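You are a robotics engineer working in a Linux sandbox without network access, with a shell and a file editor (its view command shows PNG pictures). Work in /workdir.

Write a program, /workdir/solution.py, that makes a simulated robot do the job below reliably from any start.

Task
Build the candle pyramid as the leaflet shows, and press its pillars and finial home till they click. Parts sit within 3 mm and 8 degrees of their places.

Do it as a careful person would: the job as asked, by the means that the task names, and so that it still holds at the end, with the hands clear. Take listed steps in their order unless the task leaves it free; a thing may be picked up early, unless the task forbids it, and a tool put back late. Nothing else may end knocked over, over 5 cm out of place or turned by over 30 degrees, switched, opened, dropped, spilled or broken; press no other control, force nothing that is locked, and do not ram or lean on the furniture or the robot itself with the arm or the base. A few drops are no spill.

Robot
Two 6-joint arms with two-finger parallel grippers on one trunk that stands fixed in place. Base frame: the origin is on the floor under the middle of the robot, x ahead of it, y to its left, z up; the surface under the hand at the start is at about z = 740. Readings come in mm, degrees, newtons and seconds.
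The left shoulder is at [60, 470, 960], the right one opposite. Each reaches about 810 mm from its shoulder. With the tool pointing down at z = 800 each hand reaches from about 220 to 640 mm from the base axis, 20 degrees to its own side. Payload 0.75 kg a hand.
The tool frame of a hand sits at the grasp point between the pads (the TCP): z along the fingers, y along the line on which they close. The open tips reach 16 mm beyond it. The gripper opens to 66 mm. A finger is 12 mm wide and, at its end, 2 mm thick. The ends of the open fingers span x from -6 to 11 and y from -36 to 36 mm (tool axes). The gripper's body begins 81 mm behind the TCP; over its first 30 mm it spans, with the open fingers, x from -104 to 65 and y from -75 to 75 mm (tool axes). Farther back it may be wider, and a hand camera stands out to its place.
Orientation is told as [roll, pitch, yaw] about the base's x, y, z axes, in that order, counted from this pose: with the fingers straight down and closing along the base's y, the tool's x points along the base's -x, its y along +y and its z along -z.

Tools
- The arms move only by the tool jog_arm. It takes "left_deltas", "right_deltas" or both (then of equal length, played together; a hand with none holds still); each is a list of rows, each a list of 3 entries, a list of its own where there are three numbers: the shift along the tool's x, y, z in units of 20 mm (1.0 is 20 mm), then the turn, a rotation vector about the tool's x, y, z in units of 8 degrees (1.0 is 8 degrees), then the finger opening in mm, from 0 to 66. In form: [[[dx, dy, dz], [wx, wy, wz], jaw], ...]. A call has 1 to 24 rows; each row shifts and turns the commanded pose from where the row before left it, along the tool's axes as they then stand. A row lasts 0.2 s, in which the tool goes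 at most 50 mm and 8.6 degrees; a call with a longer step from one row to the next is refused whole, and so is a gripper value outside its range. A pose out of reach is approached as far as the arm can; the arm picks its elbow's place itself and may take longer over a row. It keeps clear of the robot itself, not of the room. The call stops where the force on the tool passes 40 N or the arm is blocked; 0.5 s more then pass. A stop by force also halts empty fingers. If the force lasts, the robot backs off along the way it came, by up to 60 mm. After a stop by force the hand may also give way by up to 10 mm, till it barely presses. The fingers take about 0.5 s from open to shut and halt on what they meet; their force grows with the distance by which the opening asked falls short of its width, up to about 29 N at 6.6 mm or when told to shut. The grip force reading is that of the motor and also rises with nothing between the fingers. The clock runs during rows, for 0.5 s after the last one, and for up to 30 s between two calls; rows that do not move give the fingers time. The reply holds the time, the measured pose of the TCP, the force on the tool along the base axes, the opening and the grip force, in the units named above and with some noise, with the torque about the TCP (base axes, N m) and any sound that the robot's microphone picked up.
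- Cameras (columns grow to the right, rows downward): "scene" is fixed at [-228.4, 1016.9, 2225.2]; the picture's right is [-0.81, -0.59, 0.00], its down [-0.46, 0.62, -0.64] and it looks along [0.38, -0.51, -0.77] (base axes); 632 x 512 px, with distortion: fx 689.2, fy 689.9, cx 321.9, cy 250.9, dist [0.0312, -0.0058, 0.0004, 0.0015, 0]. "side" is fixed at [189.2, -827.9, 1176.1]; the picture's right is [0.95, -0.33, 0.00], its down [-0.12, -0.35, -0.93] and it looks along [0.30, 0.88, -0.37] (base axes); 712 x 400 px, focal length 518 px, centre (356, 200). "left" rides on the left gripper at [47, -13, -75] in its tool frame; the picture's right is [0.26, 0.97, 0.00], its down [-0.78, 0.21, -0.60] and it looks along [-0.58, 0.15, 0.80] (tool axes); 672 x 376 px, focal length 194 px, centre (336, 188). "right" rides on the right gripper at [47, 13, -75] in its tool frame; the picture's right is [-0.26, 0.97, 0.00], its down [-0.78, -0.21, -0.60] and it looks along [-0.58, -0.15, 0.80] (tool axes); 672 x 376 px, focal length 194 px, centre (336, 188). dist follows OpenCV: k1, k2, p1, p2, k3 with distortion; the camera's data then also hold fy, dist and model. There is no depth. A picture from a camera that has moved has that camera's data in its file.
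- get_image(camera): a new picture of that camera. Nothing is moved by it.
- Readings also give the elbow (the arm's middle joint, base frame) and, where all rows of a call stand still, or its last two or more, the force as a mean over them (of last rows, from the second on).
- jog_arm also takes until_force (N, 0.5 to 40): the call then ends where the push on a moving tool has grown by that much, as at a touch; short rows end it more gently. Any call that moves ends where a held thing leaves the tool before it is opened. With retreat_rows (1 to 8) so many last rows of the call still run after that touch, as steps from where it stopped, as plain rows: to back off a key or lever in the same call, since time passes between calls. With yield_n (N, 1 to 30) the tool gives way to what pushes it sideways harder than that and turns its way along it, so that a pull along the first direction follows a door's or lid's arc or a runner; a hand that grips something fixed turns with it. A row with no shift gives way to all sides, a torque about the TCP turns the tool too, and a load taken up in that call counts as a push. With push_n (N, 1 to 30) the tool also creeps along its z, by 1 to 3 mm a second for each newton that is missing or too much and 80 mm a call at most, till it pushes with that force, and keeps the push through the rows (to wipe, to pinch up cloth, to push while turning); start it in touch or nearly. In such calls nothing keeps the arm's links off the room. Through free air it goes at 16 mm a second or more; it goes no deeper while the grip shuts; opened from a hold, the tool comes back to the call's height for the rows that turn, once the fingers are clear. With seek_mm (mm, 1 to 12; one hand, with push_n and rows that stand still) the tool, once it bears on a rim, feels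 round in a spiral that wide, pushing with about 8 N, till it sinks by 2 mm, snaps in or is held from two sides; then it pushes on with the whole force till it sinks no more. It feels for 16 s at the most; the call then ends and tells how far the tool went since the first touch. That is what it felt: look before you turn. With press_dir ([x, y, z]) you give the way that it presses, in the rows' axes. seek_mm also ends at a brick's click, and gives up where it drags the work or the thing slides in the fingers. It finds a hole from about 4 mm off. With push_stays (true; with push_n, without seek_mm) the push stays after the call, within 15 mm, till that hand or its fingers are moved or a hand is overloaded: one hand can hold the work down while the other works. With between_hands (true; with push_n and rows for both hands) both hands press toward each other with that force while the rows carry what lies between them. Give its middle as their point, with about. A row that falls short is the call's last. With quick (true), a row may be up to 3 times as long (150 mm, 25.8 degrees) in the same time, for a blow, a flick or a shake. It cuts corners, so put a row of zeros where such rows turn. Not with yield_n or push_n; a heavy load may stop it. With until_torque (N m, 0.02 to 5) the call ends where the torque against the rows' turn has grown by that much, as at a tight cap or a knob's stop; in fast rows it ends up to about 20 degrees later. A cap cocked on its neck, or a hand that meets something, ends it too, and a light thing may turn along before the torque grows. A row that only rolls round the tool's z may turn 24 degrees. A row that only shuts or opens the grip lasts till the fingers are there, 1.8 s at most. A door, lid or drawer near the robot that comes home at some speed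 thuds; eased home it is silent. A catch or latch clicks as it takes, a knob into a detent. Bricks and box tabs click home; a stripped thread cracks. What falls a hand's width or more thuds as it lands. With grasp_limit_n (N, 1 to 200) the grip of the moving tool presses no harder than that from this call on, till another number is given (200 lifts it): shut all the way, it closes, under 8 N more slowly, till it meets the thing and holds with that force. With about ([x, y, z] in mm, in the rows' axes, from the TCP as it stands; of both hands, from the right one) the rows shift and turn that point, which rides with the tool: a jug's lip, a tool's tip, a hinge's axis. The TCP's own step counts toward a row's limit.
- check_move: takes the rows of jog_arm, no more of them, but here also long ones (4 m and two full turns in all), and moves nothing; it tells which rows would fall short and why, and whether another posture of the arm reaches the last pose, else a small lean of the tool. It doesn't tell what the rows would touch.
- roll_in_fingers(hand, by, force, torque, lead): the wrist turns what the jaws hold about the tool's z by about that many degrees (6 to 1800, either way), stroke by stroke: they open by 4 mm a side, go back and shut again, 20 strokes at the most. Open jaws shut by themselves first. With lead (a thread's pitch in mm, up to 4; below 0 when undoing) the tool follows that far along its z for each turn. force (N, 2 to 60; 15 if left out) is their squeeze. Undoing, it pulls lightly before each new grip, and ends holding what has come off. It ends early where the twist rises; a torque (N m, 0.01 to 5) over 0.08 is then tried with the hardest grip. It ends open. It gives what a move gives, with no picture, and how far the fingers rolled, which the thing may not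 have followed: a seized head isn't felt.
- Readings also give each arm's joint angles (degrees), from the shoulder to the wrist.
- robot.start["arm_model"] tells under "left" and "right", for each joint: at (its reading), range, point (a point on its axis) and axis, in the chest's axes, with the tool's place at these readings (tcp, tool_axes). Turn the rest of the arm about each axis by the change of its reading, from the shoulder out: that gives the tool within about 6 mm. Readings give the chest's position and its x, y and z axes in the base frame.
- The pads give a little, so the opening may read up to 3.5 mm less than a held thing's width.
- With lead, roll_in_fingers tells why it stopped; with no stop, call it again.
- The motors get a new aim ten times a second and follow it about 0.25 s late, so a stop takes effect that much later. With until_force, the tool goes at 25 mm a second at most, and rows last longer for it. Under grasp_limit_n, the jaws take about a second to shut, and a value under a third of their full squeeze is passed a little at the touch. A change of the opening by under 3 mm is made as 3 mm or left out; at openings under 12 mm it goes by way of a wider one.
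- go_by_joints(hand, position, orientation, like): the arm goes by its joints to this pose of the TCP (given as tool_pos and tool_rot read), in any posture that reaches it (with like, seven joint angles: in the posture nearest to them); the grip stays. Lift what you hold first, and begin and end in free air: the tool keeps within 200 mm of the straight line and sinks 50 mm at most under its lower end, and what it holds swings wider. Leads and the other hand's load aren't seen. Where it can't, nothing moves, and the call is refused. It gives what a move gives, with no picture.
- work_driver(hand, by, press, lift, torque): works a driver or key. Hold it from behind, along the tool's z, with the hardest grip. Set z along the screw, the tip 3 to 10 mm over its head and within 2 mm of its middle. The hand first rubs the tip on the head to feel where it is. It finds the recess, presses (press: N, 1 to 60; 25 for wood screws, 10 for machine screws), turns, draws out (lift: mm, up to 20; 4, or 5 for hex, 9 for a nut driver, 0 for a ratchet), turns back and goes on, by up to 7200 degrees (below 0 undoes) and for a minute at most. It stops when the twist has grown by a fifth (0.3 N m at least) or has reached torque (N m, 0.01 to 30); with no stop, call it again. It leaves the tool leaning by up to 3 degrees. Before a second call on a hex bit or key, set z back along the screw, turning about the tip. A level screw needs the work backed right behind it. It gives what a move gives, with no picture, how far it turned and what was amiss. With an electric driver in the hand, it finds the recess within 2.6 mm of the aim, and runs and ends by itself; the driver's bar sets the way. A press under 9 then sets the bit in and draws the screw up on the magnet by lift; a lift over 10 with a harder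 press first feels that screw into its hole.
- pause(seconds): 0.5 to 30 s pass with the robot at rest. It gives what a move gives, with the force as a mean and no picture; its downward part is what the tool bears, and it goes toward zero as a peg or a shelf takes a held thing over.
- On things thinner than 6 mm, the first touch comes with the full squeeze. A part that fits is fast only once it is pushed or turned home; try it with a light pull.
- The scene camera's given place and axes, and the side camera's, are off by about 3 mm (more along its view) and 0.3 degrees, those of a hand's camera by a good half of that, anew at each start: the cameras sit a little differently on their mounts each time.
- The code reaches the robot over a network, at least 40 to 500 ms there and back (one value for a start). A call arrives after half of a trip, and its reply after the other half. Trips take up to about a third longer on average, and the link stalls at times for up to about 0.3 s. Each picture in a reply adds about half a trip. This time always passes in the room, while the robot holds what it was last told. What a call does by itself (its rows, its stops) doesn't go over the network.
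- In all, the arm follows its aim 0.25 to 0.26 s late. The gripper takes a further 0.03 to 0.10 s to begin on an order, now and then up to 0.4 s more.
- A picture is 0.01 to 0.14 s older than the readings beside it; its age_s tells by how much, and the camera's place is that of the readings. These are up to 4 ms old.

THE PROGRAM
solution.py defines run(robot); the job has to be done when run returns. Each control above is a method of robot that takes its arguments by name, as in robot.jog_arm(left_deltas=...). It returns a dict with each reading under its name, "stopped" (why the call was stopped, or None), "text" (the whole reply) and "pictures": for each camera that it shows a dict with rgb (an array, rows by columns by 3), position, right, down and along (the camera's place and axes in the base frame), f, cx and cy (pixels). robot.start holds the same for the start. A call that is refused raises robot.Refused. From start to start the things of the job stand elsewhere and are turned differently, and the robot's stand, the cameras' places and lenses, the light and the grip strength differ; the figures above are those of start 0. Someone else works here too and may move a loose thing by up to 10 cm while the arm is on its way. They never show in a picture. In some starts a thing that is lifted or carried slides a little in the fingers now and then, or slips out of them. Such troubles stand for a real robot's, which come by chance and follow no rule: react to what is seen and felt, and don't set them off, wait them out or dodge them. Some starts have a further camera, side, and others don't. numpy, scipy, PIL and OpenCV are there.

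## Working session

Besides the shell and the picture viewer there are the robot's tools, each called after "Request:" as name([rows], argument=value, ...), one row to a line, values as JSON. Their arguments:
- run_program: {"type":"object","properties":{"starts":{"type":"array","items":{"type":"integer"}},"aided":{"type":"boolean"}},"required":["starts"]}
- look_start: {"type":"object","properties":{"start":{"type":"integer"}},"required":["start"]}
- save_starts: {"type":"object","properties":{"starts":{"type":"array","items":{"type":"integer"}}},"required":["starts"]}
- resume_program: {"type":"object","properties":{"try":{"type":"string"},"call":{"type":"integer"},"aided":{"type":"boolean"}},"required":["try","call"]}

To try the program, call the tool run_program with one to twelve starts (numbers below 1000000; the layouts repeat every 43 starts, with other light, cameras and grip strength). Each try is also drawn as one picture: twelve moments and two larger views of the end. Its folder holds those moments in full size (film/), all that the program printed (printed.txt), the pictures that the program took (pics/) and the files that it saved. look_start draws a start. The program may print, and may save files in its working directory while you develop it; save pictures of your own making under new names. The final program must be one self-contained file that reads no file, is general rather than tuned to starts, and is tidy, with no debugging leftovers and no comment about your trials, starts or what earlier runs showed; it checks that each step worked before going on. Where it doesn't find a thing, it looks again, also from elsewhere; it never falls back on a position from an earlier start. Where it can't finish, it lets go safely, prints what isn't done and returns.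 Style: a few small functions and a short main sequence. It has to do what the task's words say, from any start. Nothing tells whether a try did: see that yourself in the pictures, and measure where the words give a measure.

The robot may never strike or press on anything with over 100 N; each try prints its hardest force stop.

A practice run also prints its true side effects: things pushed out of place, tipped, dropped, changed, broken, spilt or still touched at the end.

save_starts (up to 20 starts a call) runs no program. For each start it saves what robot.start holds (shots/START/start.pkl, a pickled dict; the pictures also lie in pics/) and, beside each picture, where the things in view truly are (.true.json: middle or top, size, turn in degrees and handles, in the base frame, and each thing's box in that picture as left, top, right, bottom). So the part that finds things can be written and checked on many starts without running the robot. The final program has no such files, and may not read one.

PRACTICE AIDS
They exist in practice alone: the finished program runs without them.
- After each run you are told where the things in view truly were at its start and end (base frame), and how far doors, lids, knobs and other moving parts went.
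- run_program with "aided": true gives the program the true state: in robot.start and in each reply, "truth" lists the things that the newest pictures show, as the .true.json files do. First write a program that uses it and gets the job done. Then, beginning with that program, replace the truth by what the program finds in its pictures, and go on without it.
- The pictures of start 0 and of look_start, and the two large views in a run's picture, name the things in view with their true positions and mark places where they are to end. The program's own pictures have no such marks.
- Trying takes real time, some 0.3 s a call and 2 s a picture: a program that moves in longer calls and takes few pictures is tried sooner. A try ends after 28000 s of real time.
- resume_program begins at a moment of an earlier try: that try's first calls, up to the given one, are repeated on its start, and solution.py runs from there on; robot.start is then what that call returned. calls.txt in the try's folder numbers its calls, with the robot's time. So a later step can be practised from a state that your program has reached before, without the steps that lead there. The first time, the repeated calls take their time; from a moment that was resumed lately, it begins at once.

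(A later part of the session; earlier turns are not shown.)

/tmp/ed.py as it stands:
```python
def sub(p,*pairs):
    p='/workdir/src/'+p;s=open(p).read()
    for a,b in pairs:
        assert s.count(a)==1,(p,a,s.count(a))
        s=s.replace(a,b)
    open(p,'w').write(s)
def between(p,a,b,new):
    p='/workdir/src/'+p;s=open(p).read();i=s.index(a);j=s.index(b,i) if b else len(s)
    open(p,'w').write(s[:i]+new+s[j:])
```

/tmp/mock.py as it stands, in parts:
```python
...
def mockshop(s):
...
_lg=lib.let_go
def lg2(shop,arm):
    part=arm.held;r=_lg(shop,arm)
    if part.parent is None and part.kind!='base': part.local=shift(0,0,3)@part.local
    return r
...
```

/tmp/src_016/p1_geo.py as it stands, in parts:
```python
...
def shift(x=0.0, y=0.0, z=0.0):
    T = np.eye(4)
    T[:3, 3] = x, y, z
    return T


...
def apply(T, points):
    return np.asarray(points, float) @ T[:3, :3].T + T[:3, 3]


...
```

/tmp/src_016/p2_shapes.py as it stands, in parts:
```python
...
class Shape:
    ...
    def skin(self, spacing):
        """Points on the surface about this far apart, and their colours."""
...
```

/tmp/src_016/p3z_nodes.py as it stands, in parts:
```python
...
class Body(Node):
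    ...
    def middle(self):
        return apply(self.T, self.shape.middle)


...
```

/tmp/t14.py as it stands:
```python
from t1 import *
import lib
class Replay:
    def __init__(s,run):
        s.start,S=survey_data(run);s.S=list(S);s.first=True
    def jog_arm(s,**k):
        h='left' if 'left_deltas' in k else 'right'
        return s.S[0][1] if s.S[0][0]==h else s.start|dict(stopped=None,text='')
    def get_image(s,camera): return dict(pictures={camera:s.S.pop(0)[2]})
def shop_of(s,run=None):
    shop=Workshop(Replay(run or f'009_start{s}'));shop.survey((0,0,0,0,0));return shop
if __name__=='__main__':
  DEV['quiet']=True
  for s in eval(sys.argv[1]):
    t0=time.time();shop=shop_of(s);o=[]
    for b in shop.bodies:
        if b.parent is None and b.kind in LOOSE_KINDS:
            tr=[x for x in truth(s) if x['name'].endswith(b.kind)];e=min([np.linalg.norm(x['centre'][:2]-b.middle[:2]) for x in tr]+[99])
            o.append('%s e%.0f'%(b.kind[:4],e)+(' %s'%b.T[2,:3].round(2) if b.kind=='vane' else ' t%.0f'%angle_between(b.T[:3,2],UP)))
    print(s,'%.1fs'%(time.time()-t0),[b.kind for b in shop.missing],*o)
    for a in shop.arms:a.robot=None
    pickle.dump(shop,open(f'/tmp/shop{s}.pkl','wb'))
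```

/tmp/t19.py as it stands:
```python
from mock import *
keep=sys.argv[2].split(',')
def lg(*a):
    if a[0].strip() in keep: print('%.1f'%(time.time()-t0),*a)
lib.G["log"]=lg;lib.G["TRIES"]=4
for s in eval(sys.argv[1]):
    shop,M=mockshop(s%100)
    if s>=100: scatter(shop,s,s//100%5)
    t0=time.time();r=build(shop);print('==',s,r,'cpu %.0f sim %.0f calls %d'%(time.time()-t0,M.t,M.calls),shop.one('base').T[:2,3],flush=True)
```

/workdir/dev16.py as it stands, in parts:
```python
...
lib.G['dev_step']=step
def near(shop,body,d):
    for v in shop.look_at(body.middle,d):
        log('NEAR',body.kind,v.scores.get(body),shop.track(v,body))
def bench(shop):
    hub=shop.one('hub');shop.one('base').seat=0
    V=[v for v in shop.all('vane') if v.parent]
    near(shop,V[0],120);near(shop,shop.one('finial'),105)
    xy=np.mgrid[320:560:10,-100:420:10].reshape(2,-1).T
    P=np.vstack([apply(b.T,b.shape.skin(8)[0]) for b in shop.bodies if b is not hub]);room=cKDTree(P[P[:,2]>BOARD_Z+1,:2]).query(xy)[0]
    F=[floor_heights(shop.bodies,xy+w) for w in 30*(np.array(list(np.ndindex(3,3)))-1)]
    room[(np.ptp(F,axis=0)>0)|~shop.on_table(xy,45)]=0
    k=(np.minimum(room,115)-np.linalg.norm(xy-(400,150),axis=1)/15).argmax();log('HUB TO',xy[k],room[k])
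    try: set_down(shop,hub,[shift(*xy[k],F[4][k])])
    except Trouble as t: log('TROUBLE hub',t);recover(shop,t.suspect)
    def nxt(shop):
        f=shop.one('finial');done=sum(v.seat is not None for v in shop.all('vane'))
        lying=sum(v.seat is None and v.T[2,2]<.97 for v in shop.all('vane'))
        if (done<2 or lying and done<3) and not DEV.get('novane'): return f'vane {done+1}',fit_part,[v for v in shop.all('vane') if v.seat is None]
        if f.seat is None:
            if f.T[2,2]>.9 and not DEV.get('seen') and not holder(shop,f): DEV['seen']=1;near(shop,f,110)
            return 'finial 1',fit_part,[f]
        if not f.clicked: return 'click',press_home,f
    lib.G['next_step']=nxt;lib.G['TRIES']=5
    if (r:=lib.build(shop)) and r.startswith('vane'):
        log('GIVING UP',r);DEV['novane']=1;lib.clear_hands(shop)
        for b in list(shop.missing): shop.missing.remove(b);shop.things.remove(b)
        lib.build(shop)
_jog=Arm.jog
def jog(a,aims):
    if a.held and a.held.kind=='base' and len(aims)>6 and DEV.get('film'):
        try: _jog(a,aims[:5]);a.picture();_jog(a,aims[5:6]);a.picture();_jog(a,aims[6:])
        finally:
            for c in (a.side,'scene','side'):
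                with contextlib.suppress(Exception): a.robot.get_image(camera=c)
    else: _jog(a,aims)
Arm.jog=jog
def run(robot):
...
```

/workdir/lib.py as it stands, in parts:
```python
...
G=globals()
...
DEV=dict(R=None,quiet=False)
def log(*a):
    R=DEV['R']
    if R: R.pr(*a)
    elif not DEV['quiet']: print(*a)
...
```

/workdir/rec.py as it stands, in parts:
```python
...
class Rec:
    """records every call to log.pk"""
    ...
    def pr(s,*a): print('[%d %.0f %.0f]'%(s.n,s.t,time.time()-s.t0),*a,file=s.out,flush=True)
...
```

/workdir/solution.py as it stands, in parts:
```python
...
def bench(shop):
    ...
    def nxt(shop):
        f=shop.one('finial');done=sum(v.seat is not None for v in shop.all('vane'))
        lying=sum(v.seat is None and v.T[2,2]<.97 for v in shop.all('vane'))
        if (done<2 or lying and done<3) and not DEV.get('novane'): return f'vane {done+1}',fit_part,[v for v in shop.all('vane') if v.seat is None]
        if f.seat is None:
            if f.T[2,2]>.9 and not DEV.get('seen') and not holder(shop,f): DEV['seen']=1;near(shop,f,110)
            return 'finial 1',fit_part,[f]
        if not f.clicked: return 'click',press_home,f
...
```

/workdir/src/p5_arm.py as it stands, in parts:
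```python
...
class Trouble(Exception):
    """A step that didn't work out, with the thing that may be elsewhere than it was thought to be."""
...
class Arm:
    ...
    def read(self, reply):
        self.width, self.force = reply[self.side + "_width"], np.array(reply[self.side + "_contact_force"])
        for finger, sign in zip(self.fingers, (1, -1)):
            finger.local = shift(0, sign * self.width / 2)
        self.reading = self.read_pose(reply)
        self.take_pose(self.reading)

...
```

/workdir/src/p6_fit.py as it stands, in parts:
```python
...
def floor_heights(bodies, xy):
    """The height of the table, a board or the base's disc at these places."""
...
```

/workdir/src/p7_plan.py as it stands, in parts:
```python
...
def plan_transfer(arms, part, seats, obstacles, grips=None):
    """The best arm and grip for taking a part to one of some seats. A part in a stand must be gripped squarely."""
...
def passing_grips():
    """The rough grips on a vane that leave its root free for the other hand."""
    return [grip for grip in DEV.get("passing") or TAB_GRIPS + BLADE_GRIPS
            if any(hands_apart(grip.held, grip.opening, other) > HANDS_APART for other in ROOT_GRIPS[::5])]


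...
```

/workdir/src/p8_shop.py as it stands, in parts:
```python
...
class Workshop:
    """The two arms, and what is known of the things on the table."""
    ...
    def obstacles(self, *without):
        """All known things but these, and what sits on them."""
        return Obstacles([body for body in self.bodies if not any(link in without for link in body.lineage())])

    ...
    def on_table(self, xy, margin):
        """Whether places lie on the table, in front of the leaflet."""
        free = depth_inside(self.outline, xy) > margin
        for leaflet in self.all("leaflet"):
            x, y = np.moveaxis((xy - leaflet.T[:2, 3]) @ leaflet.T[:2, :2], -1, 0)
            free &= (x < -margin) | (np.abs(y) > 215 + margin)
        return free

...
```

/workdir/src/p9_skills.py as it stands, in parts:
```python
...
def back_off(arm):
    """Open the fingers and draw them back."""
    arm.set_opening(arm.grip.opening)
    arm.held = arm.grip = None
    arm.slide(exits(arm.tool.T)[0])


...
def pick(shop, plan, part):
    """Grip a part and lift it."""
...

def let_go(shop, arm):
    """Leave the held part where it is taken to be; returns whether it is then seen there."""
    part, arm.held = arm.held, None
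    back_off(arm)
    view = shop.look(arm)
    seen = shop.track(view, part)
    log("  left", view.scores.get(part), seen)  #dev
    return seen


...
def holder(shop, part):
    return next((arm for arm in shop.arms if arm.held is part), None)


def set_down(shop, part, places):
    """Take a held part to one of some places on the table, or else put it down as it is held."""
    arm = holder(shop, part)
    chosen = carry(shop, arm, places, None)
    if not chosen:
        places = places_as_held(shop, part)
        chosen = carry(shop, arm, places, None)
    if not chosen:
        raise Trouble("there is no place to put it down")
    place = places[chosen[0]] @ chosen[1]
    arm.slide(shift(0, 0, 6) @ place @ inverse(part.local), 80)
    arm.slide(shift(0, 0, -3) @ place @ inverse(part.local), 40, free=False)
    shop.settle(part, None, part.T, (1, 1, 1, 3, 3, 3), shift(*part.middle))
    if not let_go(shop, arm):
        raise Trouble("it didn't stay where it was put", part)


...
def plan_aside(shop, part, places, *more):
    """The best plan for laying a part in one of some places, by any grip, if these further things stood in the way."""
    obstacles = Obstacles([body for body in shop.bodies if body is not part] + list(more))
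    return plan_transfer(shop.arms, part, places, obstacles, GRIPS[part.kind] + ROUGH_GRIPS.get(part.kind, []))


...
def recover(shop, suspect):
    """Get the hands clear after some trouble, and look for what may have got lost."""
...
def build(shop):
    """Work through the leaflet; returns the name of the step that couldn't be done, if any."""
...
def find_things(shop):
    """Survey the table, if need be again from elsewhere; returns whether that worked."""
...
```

```bash
cd /tmp; cat > e9.py <<'EOF'
from ed import *
sub('p9_skills.py',
('''def let_go(shop, arm):
    """Leave the held part where it is taken to be; returns whether it is then seen there."""
    part, arm.held = arm.held, None
    back_off(arm)''','''def let_go(shop, arm, part):
    """Leave a part where it is taken to be; returns whether it is then seen there."""
    arm.held = None
    back_off(arm)'''),
('''    if not let_go(shop, arm):
        raise Trouble("it didn't stay where it was put", part)''','''    if not let_go(shop, arm, part):
        raise Trouble("it didn't stay where it was put", part)'''),
('''    if not let_go(shop, arm):
        raise Trouble("it didn't stay in its place", part)''','''    if not let_go(shop, arm, part):
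        raise Trouble("it didn't stay in its place", part)'''),
('''        if not let_go(shop, arm):
            raise Trouble("it didn't stay where it was put", base)''','''        if not let_go(shop, arm, base):
            raise Trouble("it didn't stay where it was put", base)'''))
EOF
python3 e9.py
sed -i 's/def lg2(shop,arm):/def lg2(shop,arm,part):/; s/part=arm.held;r=_lg(shop,arm)/r=_lg(shop,arm,part)/' mock.py
export OMP_NUM_THREADS=1 OPENBLAS_NUM_THREADS=1
python3 t19.py "[5,12,35]" "TROUBLE,rotor,handier,stand up,PASS,onward,meeting,aside,slide" 2>&1 | cut -c1-220
```

```text
0.6   slide left [-146.29  -20.09   -0.      0.     -0.     34.13] [-60.  47.  77.  32.  45. -74.]
20.3 PASS 3.68 ('left', 1.6, array([66.  , -4.65,  7.21]), array([ 0.73,  0.4 , -0.55]), 3)
20.7   onward 1.3 (array([-0.44,  0.  , -0.9 ]), 25.0)
21.0   meeting 1.13 [ 287. -151.  947.] (array([-84.,  41.,  60.,  63.,  40., -22.]), array([ 0.64, -0.62, -0.46])) (array([ 27.,  18., 103.,  53.,  88.,  -4.]), array([-0.58,  0.58, -0.57]))
27.3   stand up inf None
41.6   handier 4 of 27 0.6 1.06 14.6
42.9   stand up 2.05 ('left', array([-0.,  0., 31.]), array([-0.74, -0.  , -0.67]))
== 5 None cpu 44 sim 668 calls 325 [408.08  24.07]
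0.6   slide left [-139.48  -11.52   -0.01   -0.      0.     41.6 ] [-61.  42.  84.  16.  43. -54.]
13.1 PASS 4.68 ('left', 1.6, array([66.  , -4.65,  7.21]), array([-0.26,  0.78, -0.56]), 3)
14.1   onward 1.32 (array([-0.44,  0.  , -0.9 ]), 25.0)
14.3   meeting 1.04 [ 371. -149.  947.] (array([-74.,  43.,  53.,  38.,  36.,  11.]), array([ 0.56, -0.61, -0.56])) (array([22., 22., 95., 55., 81.,  2.]), array([-0.41,  0.71, -0.57]))
15.5 PASS 4.9 ('left', 10, array([-0. , -1.5, -9. ]), array([ 0.23, -0.18, -0.96]), 3)
15.8   onward 4.43 (array([-0.56,  0.  , -0.83]), 5.388851693436692)
16.0   meeting 0.51 [ 375. -153.  943.] (array([-56.,  43.,  61., -50.,  36.,  31.]), array([-0.  , -0.82, -0.57])) (array([ 31.,   8., 107.,  38.,  53.,  10.]), array([-0.  ,  0.57, -0.82]))
21.5   stand up 2.73 ('left', array([-0., -0., 31.]), array([-0.91, -0.07, -0.41]))
== 12 None cpu 24 sim 693 calls 328 [353.98  29.97]
0.6   slide left [-147.91  -21.21   -0.01    0.     -0.    -44.81] [-53.  36.  94.  -1.  39.  10.]
13.3 PASS inf None
15.8   aside 4.62 29
16.6 PASS 1.06 ('left', 1.6, array([66.  , -4.65,  7.21]), array([-0.18,  0.61, -0.77]), 3)
16.8   onward 1.46 (array([-0.44,  0.  , -0.9 ]), 25.0)
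17.1   meeting 1.12 [ 287. -151.  947.] (array([-83.,  41.,  59.,  61.,  39., -21.]), array([ 0.64, -0.62, -0.46])) (array([ 28.,  17., 104.,  52.,  84.,  -4.]), array([-0.58,  0.58, -0.57]))
18.1 PASS inf None
21.3   aside 6.92 29
22.0 PASS 1.06 ('left', 1.6, array([66.  , -4.65,  7.21]), array([-0.18,  0.61, -0.77]), 3)
22.4   rotor 30 2.062761846777713
22.8 PASS 1.06 ('left', 1.6, array([66.  , -4.65,  7.21]), array([-0.18,  0.61, -0.77]), 3)
23.1   onward 1.39 (array([-0.44,  0.  , -0.9 ]), 25.0)
23.3   meeting 1.12 [ 287. -151.  947.] (array([-83.,  41.,  59.,  61.,  39., -21.]), array([ 0.64, -0.62, -0.46])) (array([ 28.,  17., 104.,  52.,  84.,  -4.]), array([-0.58,  0.58, -0.57]))
27.1   stand up 2.85 ('left', array([ 0., -0., 31.]), array([-0.81, -0.06, -0.59]))
== 35 None cpu 28 sim 769 calls 359 [354.02  78.  ]
```

```bash
cd /tmp; export OMP_NUM_THREADS=1 OPENBLAS_NUM_THREADS=1
cat > t60.py <<'EOF'
from mock import *
lib.G['log']=lambda *a:None
for s in range(1,43):
    shop,M=mockshop(s)
    L=[v for v in shop.all('vane') if not v.parent]
    if L:
        out=[]
        for v in L:
            c=[plan_transfer(shop.arms,v,[v.T],shop.obstacles(v),[g for g in G if g in passing_grips()]).cost for G in (BLADE_GRIPS,TAB_GRIPS)]
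            out.append('%s up%s B%.1f T%.1f'%(v.middle[:2].round(),v.T[2,:3].round(1),*c))
        print(s,' | '.join(out),flush=True)
EOF
python3 t60.py 2>&1 | cut -c1-260
```

```text
1 [351. 389.] up[ 0.1 -1.   0.3] B8.7 T5.7
2 [668. 510.] up[ 0.1 -1.   0.3] Binf Tinf
3 [606. 252.] up[-0.1 -0.7  0.7] Binf Tinf | [359. 455.] up[-0.1 -0.3  0.9] Binf Tinf
4 [303. 489.] up[ 0.  -0.9  0.5] Binf Tinf | [578. 297.] up[-0.  -0.9  0.3] Binf Tinf
5 [368. 382.] up[ 0.1 -0.9  0.3] B3.7 Tinf
6 [354. 385.] up[-0.2 -0.6  0.7] Binf Tinf | [665. 389.] up[ 0.2 -1.  -0.2] B0.3 T3.6
7 [321. 476.] up[ 0.  -0.8  0.5] Binf Tinf
9 [617. 375.] up[-0.1 -0.7  0.7] Binf Tinf | [670. 499.] up[ 0.2 -1.   0. ] B0.8 T5.6
10 [377. 430.] up[ 0.  -0.6  0.8] Binf Tinf | [654. 479.] up[ 0.2 -1.   0. ] Binf T10.1
11 [344. 244.] up[ 0.2 -1.   0. ] B6.6 T5.9 | [367. 481.] up[ 0.2 -1.   0. ] B1.1 T5.8
12 [323. 293.] up[ 0.1 -0.9  0.3] Binf Tinf | [602. 430.] up[ 0.1 -1.   0.3] Binf T4.9
15 [373. 355.] up[ 0.2 -1.   0. ] Binf T8.1
18 [344. 261.] up[ 0.2 -1.   0. ] B7.6 T6.2 | [666. 349.] up[-0.1 -0.6  0.8] Binf Tinf
19 [647.  99.] up[ 0.1 -1.   0.2] Binf Tinf
21 [538. 252.] up[ 0.1 -1.   0.3] Binf T13.0
22 [601. 408.] up[-0.1 -0.7  0.7] Binf Tinf | [672. 158.] up[ 0.2 -1.   0. ] Binf Tinf
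24 [603. 391.] up[ 0.1 -0.9  0.4] Binf T15.6
25 [676. 400.] up[ 0.3 -1.   0. ] Binf Tinf
26 [329. 393.] up[-0.1 -0.3  0.9] Binf Tinf
27 [678. 354.] up[ 0.  -1.   0.3] Binf T2.1
28 [616. 226.] up[-0.  -1.   0.3] Binf Tinf
29 [382. 531.] up[-0.1 -0.8  0.6] Binf T10.4
32 [346. 351.] up[-0.2 -0.4  0.9] Binf Tinf
33 [660. 387.] up[ 0.2 -1.   0. ] Binf T17.8
35 [303. 354.] up[ 0.  -0.9  0.5] Binf Tinf | [619. 541.] up[-0.1 -0.8  0.5] Binf Tinf | [384. 529.] up[ 0.  -0.6  0.8] Binf Tinf | [344. 439.] up[-0.1 -0.7  0.7] Binf Tinf
37 [658. 420.] up[ 0.2 -1.   0.1] Binf Tinf
39 [319. 381.] up[ 0.1 -0.9  0.3] B7.9 Tinf
40 [617. 436.] up[ 0.1 -1.   0. ] B1.3 T5.8 | [292. 233.] up[ 0.2 -1.   0. ] B1.2 T5.6
```

```bash
cd /workdir; python3 - <<'EOF'
s=open('dev16.py').read()
i=s.index('def near(');
head=s[:i]
body='''def bench(shop):
    hub=shop.one('hub');shop.one('base').seat=0
    xy=np.mgrid[320:520:10,-160:200:10].reshape(2,-1).T
    P=np.vstack([apply(b.T,b.shape.skin(8)[0]) for b in shop.bodies if b is not hub]);room=cKDTree(P[P[:,2]>BOARD_Z+1,:2]).query(xy)[0]
    F=[floor_heights(shop.bodies,xy+w) for w in 30*(np.array(list(np.ndindex(3,3)))-1)]
    room[(np.ptp(F,axis=0)>0)|~shop.on_table(xy,45)]=0
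    k=(np.minimum(room,115)-np.linalg.norm(xy-(360,-40),axis=1)/8).argmax();log('HUB TO',xy[k],room[k])
    try:
        places=[shift(*xy[k],F[4][k])]
        pick(shop,plan_aside(shop,hub,places),hub);set_down(shop,hub,places)
    except Trouble as t: log('TROUBLE hub',t);recover(shop,t.suspect)
    def nxt(shop):
        V=shop.all('vane');done=sum(v.seat is not None for v in V)
        loose=[v for v in V if v.seat is None and (not v.parent or holder(shop,v))]
        if done>=4: return None
        if loose: return f'vane {done+1}',fit_part,loose
        S=[v for v in V if v.seat is None]
        return f'lay {done+1}',lay_aside,min(S,key=lambda v:v.T[0,3])
    lib.G['next_step']=nxt;lib.G['TRIES']=6;lib.G['turn_rotor']=lambda *a:False
    log('END',lib.build(shop))
def run(robot):
    R=DEV['R']=Rec(robot);start=int(os.getcwd().split('start')[-1])
    DEV['skip']=[];DEV['limit']=33*60
    DEV['passing']=TAB_GRIPS if start in (11,12,18) else BLADE_GRIPS
    try:
        shop=Workshop(R);find_things(shop)
        if start>100:
            DEV['skip']=['fir','toadstool','snowman','candle']
            lib.build(shop)
        else: bench(shop)
    except Exception: R.pr(traceback.format_exc())
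    print('ok',R.t)
'''
open('dev17.py','w').write(head+body)
EOF
cp dev17.py solution.py; cat rec.py
cd /tmp; export OMP_NUM_THREADS=1 OPENBLAS_NUM_THREADS=1
cat > t61.py <<'EOF'
from mock import *
keep="TROUBLE,rotor,handier,PASS,onward,meeting,aside,HUB TO,END,STEP".split(',')
def lg(*a):
    if a[0].strip() in keep: print(*a)
lib.G["log"]=lg
import dev17
dev17.log=lg
lib.G['dev_step']=lambda shop,name:lg('STEP',name)
s=int(sys.argv[1]);DEV['passing']=TAB_GRIPS if s in (11,12,18) else BLADE_GRIPS
shop,M=mockshop(s);dev17.bench(shop);print('==',s,M.t)
EOF
for s in 5 6 9 35 40 11 12 18; do echo $s; done | xargs -P2 -I{} sh -c 'python3 t61.py {} > /tmp/o61_{}.txt 2>&1'; for s in 5 6 9 35 40 11 12 18; do cut -c1-60 o61_$s.txt | grep -v meeting | sed 's/ (.*//' | tr '\n' ';'; echo; done
```

```text
import pickle,time,os,sys
class Rec:
    """records every call to log.pk"""
    def __init__(s,robot):
        s.robot=robot;s.start=robot.start;s.Refused=robot.Refused;s.part=0;s.f=open('log00.pk','wb');s.n=0;s.t=robot.start.get('t',0);s.t0=time.time();s.put(dict(name='start',reply=dict(robot.start)))
        s.out=open('out.txt','w')
    def put(s,x):
        if s.f.tell()>15e6: s.f.close();s.part+=1;s.f=open('log%02d.pk'%s.part,'wb')
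        pickle.dump(x,s.f);s.f.flush()
    def pr(s,*a): print('[%d %.0f %.0f]'%(s.n,s.t,time.time()-s.t0),*a,file=s.out,flush=True)
    def note(s,**k): s.put(dict(name='note',n=s.n,**k))
    def __getattr__(s,name):
        def call(**k):
            try: r=getattr(s.robot,name)(**k)
            except s.Refused as e:
                s.pr('REFUSED',name,e);s.put(dict(name=name,args=k,refused=str(e)));raise
            s.n+=1;s.t=r.get('t',s.t);s.put(dict(name=name,args=k,reply=dict(r),n=s.n))
            x=[l for l in r['text'].split('\n') if not l.startswith(('left_','right_','chest','t:','left joints','right joints','stops so far'))]
            if name!='get_image' and (x or r['stopped']): s.pr('>>',r['stopped'],*x)
            return r
        return call
def records(run):
    import glob
    for name in sorted(glob.glob(f'/workdir/runs/{run}/log*.pk')):
        f=open(name,'rb')
        while 1:
            try: yield pickle.load(f)
            except (EOFError,pickle.UnpicklingError): break
HUB TO [360 -40] 116.50103528389604;STEP vane 1;PASS 3.68;  onward 1.49;STEP lay 2;TROUBLE lay 2 no grip would do;STEP lay 2;TROUBLE lay 2 no grip would do;STEP lay 2;TROUBLE lay 2 no grip would do;STEP lay 2;TROUBLE lay 2 no grip would do;STEP lay 2;TROUBLE lay 2 no grip would do;STEP lay 2;TROUBLE lay 2 no grip would do;STEP lay 2;END lay 2;== 5 68.30000000000018;
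HUB TO [360  20] 116.38570902880289;STEP vane 1;PASS 0.33;  onward 1.42;STEP vane 2;PASS inf None;  aside 3.71 19;STEP vane 2;PASS 0.78;  onward 1.47;STEP lay 3;TROUBLE lay 3 no grip would do;STEP lay 3;TROUBLE lay 3 no grip would do;STEP lay 3;TROUBLE lay 3 no grip would do;STEP lay 3;TROUBLE lay 3 no grip would do;STEP lay 3;TROUBLE lay 3 no grip would do;STEP lay 3;TROUBLE lay 3 no grip would do;STEP lay 3;END lay 3;== 6 141.00000000000043;
HUB TO [360 -40] 115.45832642018594;STEP vane 1;PASS 0.81;  onward 1.51;STEP vane 2;PASS inf None;TROUBLE vane 2 no grip would do;STEP vane 2;PASS inf None;TROUBLE vane 2 no grip would do;STEP vane 2;PASS inf None;TROUBLE vane 2 no grip would do;STEP vane 2;PASS inf None;TROUBLE vane 2 no grip would do;STEP vane 2;PASS inf None;TROUBLE vane 2 no grip would do;STEP vane 2;PASS inf None;TROUBLE vane 2 no grip would do;STEP vane 2;END vane 2;== 9 70.50000000000023;
HUB TO [320  30] 99.41078647689181;STEP vane 1;STEP vane 2;STEP vane 3;PASS inf None;  aside 4.62 29;STEP vane 3;PASS 1.07;  onward 1.45;STEP vane 4;PASS inf None;  aside 6.92 29;STEP vane 4;PASS 1.06;  onward 1.51;END None;== 35 238.49999999999778;
HUB TO [320  60] 113.83231071897332;STEP vane 1;PASS 1.24;  onward 1.43;STEP vane 2;PASS 1.32;  onward 1.69;STEP lay 3;TROUBLE lay 3 no grip would do;STEP lay 3;TROUBLE lay 3 no grip would do;STEP lay 3;TROUBLE lay 3 no grip would do;STEP lay 3;TROUBLE lay 3 no grip would do;STEP lay 3;TROUBLE lay 3 no grip would do;STEP lay 3;TROUBLE lay 3 no grip would do;STEP lay 3;END lay 3;== 40 121.70000000000054;
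HUB TO [350   0] 96.11910803880117;STEP vane 1;PASS 5.76;  onward 3.12;STEP vane 2;PASS 5.88;  onward 4.45;STEP lay 3;TROUBLE lay 3 no grip would do;STEP lay 3;TROUBLE lay 3 no grip would do;STEP lay 3;TROUBLE lay 3 no grip would do;STEP lay 3;TROUBLE lay 3 no grip would do;STEP lay 3;TROUBLE lay 3 no grip would do;STEP lay 3;TROUBLE lay 3 no grip would do;STEP lay 3;END lay 3;== 11 122.30000000000052;
HUB TO [320 160] 114.83567623525389;STEP vane 1;PASS 4.9;  onward 4.51;STEP vane 2;PASS inf None;  aside 1.74 19;STEP vane 2;PASS 5.39;  onward 4.66;STEP lay 3;TROUBLE lay 3 no grip would do;STEP lay 3;TROUBLE lay 3 no grip would do;STEP lay 3;TROUBLE lay 3 no grip would do;STEP lay 3;TROUBLE lay 3 no grip would do;STEP lay 3;TROUBLE lay 3 no grip would do;STEP lay 3;TROUBLE lay 3 no grip would do;STEP lay 3;END lay 3;== 12 150.8;
HUB TO [350  10] 114.89699621324122;STEP vane 1;PASS 6.17;  onward 4.43;STEP vane 2;PASS inf None;TROUBLE vane 2 no grip would do;STEP vane 2;PASS inf None;TROUBLE vane 2 no grip would do;STEP vane 2;PASS inf None;TROUBLE vane 2 no grip would do;STEP vane 2;PASS inf None;TROUBLE vane 2 no grip would do;STEP vane 2;PASS inf None;TROUBLE vane 2 no grip would do;STEP vane 2;PASS inf None;TROUBLE vane 2 no grip would do;STEP vane 2;END vane 2;== 18 66.10000000000015;
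```

```bash
cd /workdir; python3 - <<'EOF'
s=open('dev17.py').read()
s=s.replace("""        S=[v for v in V if v.seat is None]
        return f'lay {done+1}',lay_aside,min(S,key=lambda v:v.T[0,3])
""","""        f=shop.one('finial')
        if f.seat is None: return 'finial 1',fit_part,[f]
        if not f.clicked: return 'click',press_home,f
""")
open('dev17.py','w').write(s)
EOF
cp dev17.py solution.py; cd /tmp; export OMP_NUM_THREADS=1 OPENBLAS_NUM_THREADS=1
for s in 3 4 10 22 7 26; do echo $s; done | xargs -P2 -I{} sh -c 'python3 t61.py {} > /tmp/o61_{}.txt 2>&1'; for s in 3 4 10 22 7 26; do cut -c1-60 o61_$s.txt | grep -v meeting | sed 's/ (.*//' | tr '\n' ';'; echo; done
```

```text
HUB TO [320 -30] 92.31012989559657;STEP vane 1;PASS inf None;STEP vane 2;PASS inf None;TROUBLE vane 2 no grip would do;STEP vane 2;PASS inf None;TROUBLE vane 2 no grip would do;STEP vane 2;PASS inf None;TROUBLE vane 2 no grip would do;STEP vane 2;PASS inf None;TROUBLE vane 2 no grip would do;STEP vane 2;PASS inf None;TROUBLE vane 2 no grip would do;STEP vane 2;PASS inf None;TROUBLE vane 2 no grip would do;STEP vane 2;END vane 2;== 3 55.000000000000085;
HUB TO [320  40] 90.73340876558876;STEP vane 1;PASS inf None;  aside 8.85 10;STEP vane 1;PASS 1.06;  onward 1.46;STEP vane 2;PASS inf None;  aside 5.67 19;STEP vane 2;PASS 2.31;  onward 1.67;STEP finial 1;STEP finial 1;STEP click;END None;== 4 230.19999999999817;
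HUB TO [360  20] 109.24945202317153;STEP vane 1;STEP vane 2;PASS inf None;  aside 9.26 19;STEP vane 2;PASS 0.6;  onward 1.48;STEP finial 1;STEP finial 1;STEP click;END None;== 10 191.99999999999915;
HUB TO [410  70] 114.41195658492212;STEP vane 1;PASS inf None;  aside 8.28 10;STEP vane 1;PASS 1.16;  onward 1.3;STEP vane 2;PASS inf None;  aside 4.14 1.6;STEP vane 2;PASS 1.37;  onward 1.53;STEP finial 1;STEP finial 1;STEP click;END None;== 22 232.3999999999982;
HUB TO [320   0] 95.85497946877048;STEP vane 1;PASS inf None;  aside 3.39 19;STEP vane 1;PASS 0.91;  onward 1.53;STEP finial 1;STEP finial 1;STEP click;END None;== 7 160.49999999999983;
HUB TO [320  90] 114.86695657807965;STEP vane 1;STEP finial 1;STEP finial 1;STEP click;END None;== 26 112.3000000000004;
```

```bash
cd /tmp; export OMP_NUM_THREADS=1 OPENBLAS_NUM_THREADS=1; rm -rf /tmp/src_017; cp -r /workdir/src /tmp/src_017; ls /workdir/runs | tail -3; df -h /workdir | tail -1
(SRC=/tmp/src_017 nohup nice -n 19 python3 t19.py "list(range(1,43))" "TROUBLE,rotor,handier,stand up,PASS,aside" > /tmp/mock_all.txt 2>&1 &)
```

```text
016_start40
016_start5
016_start9
/dev/vda        252G  4.6G   77G   6% /
```

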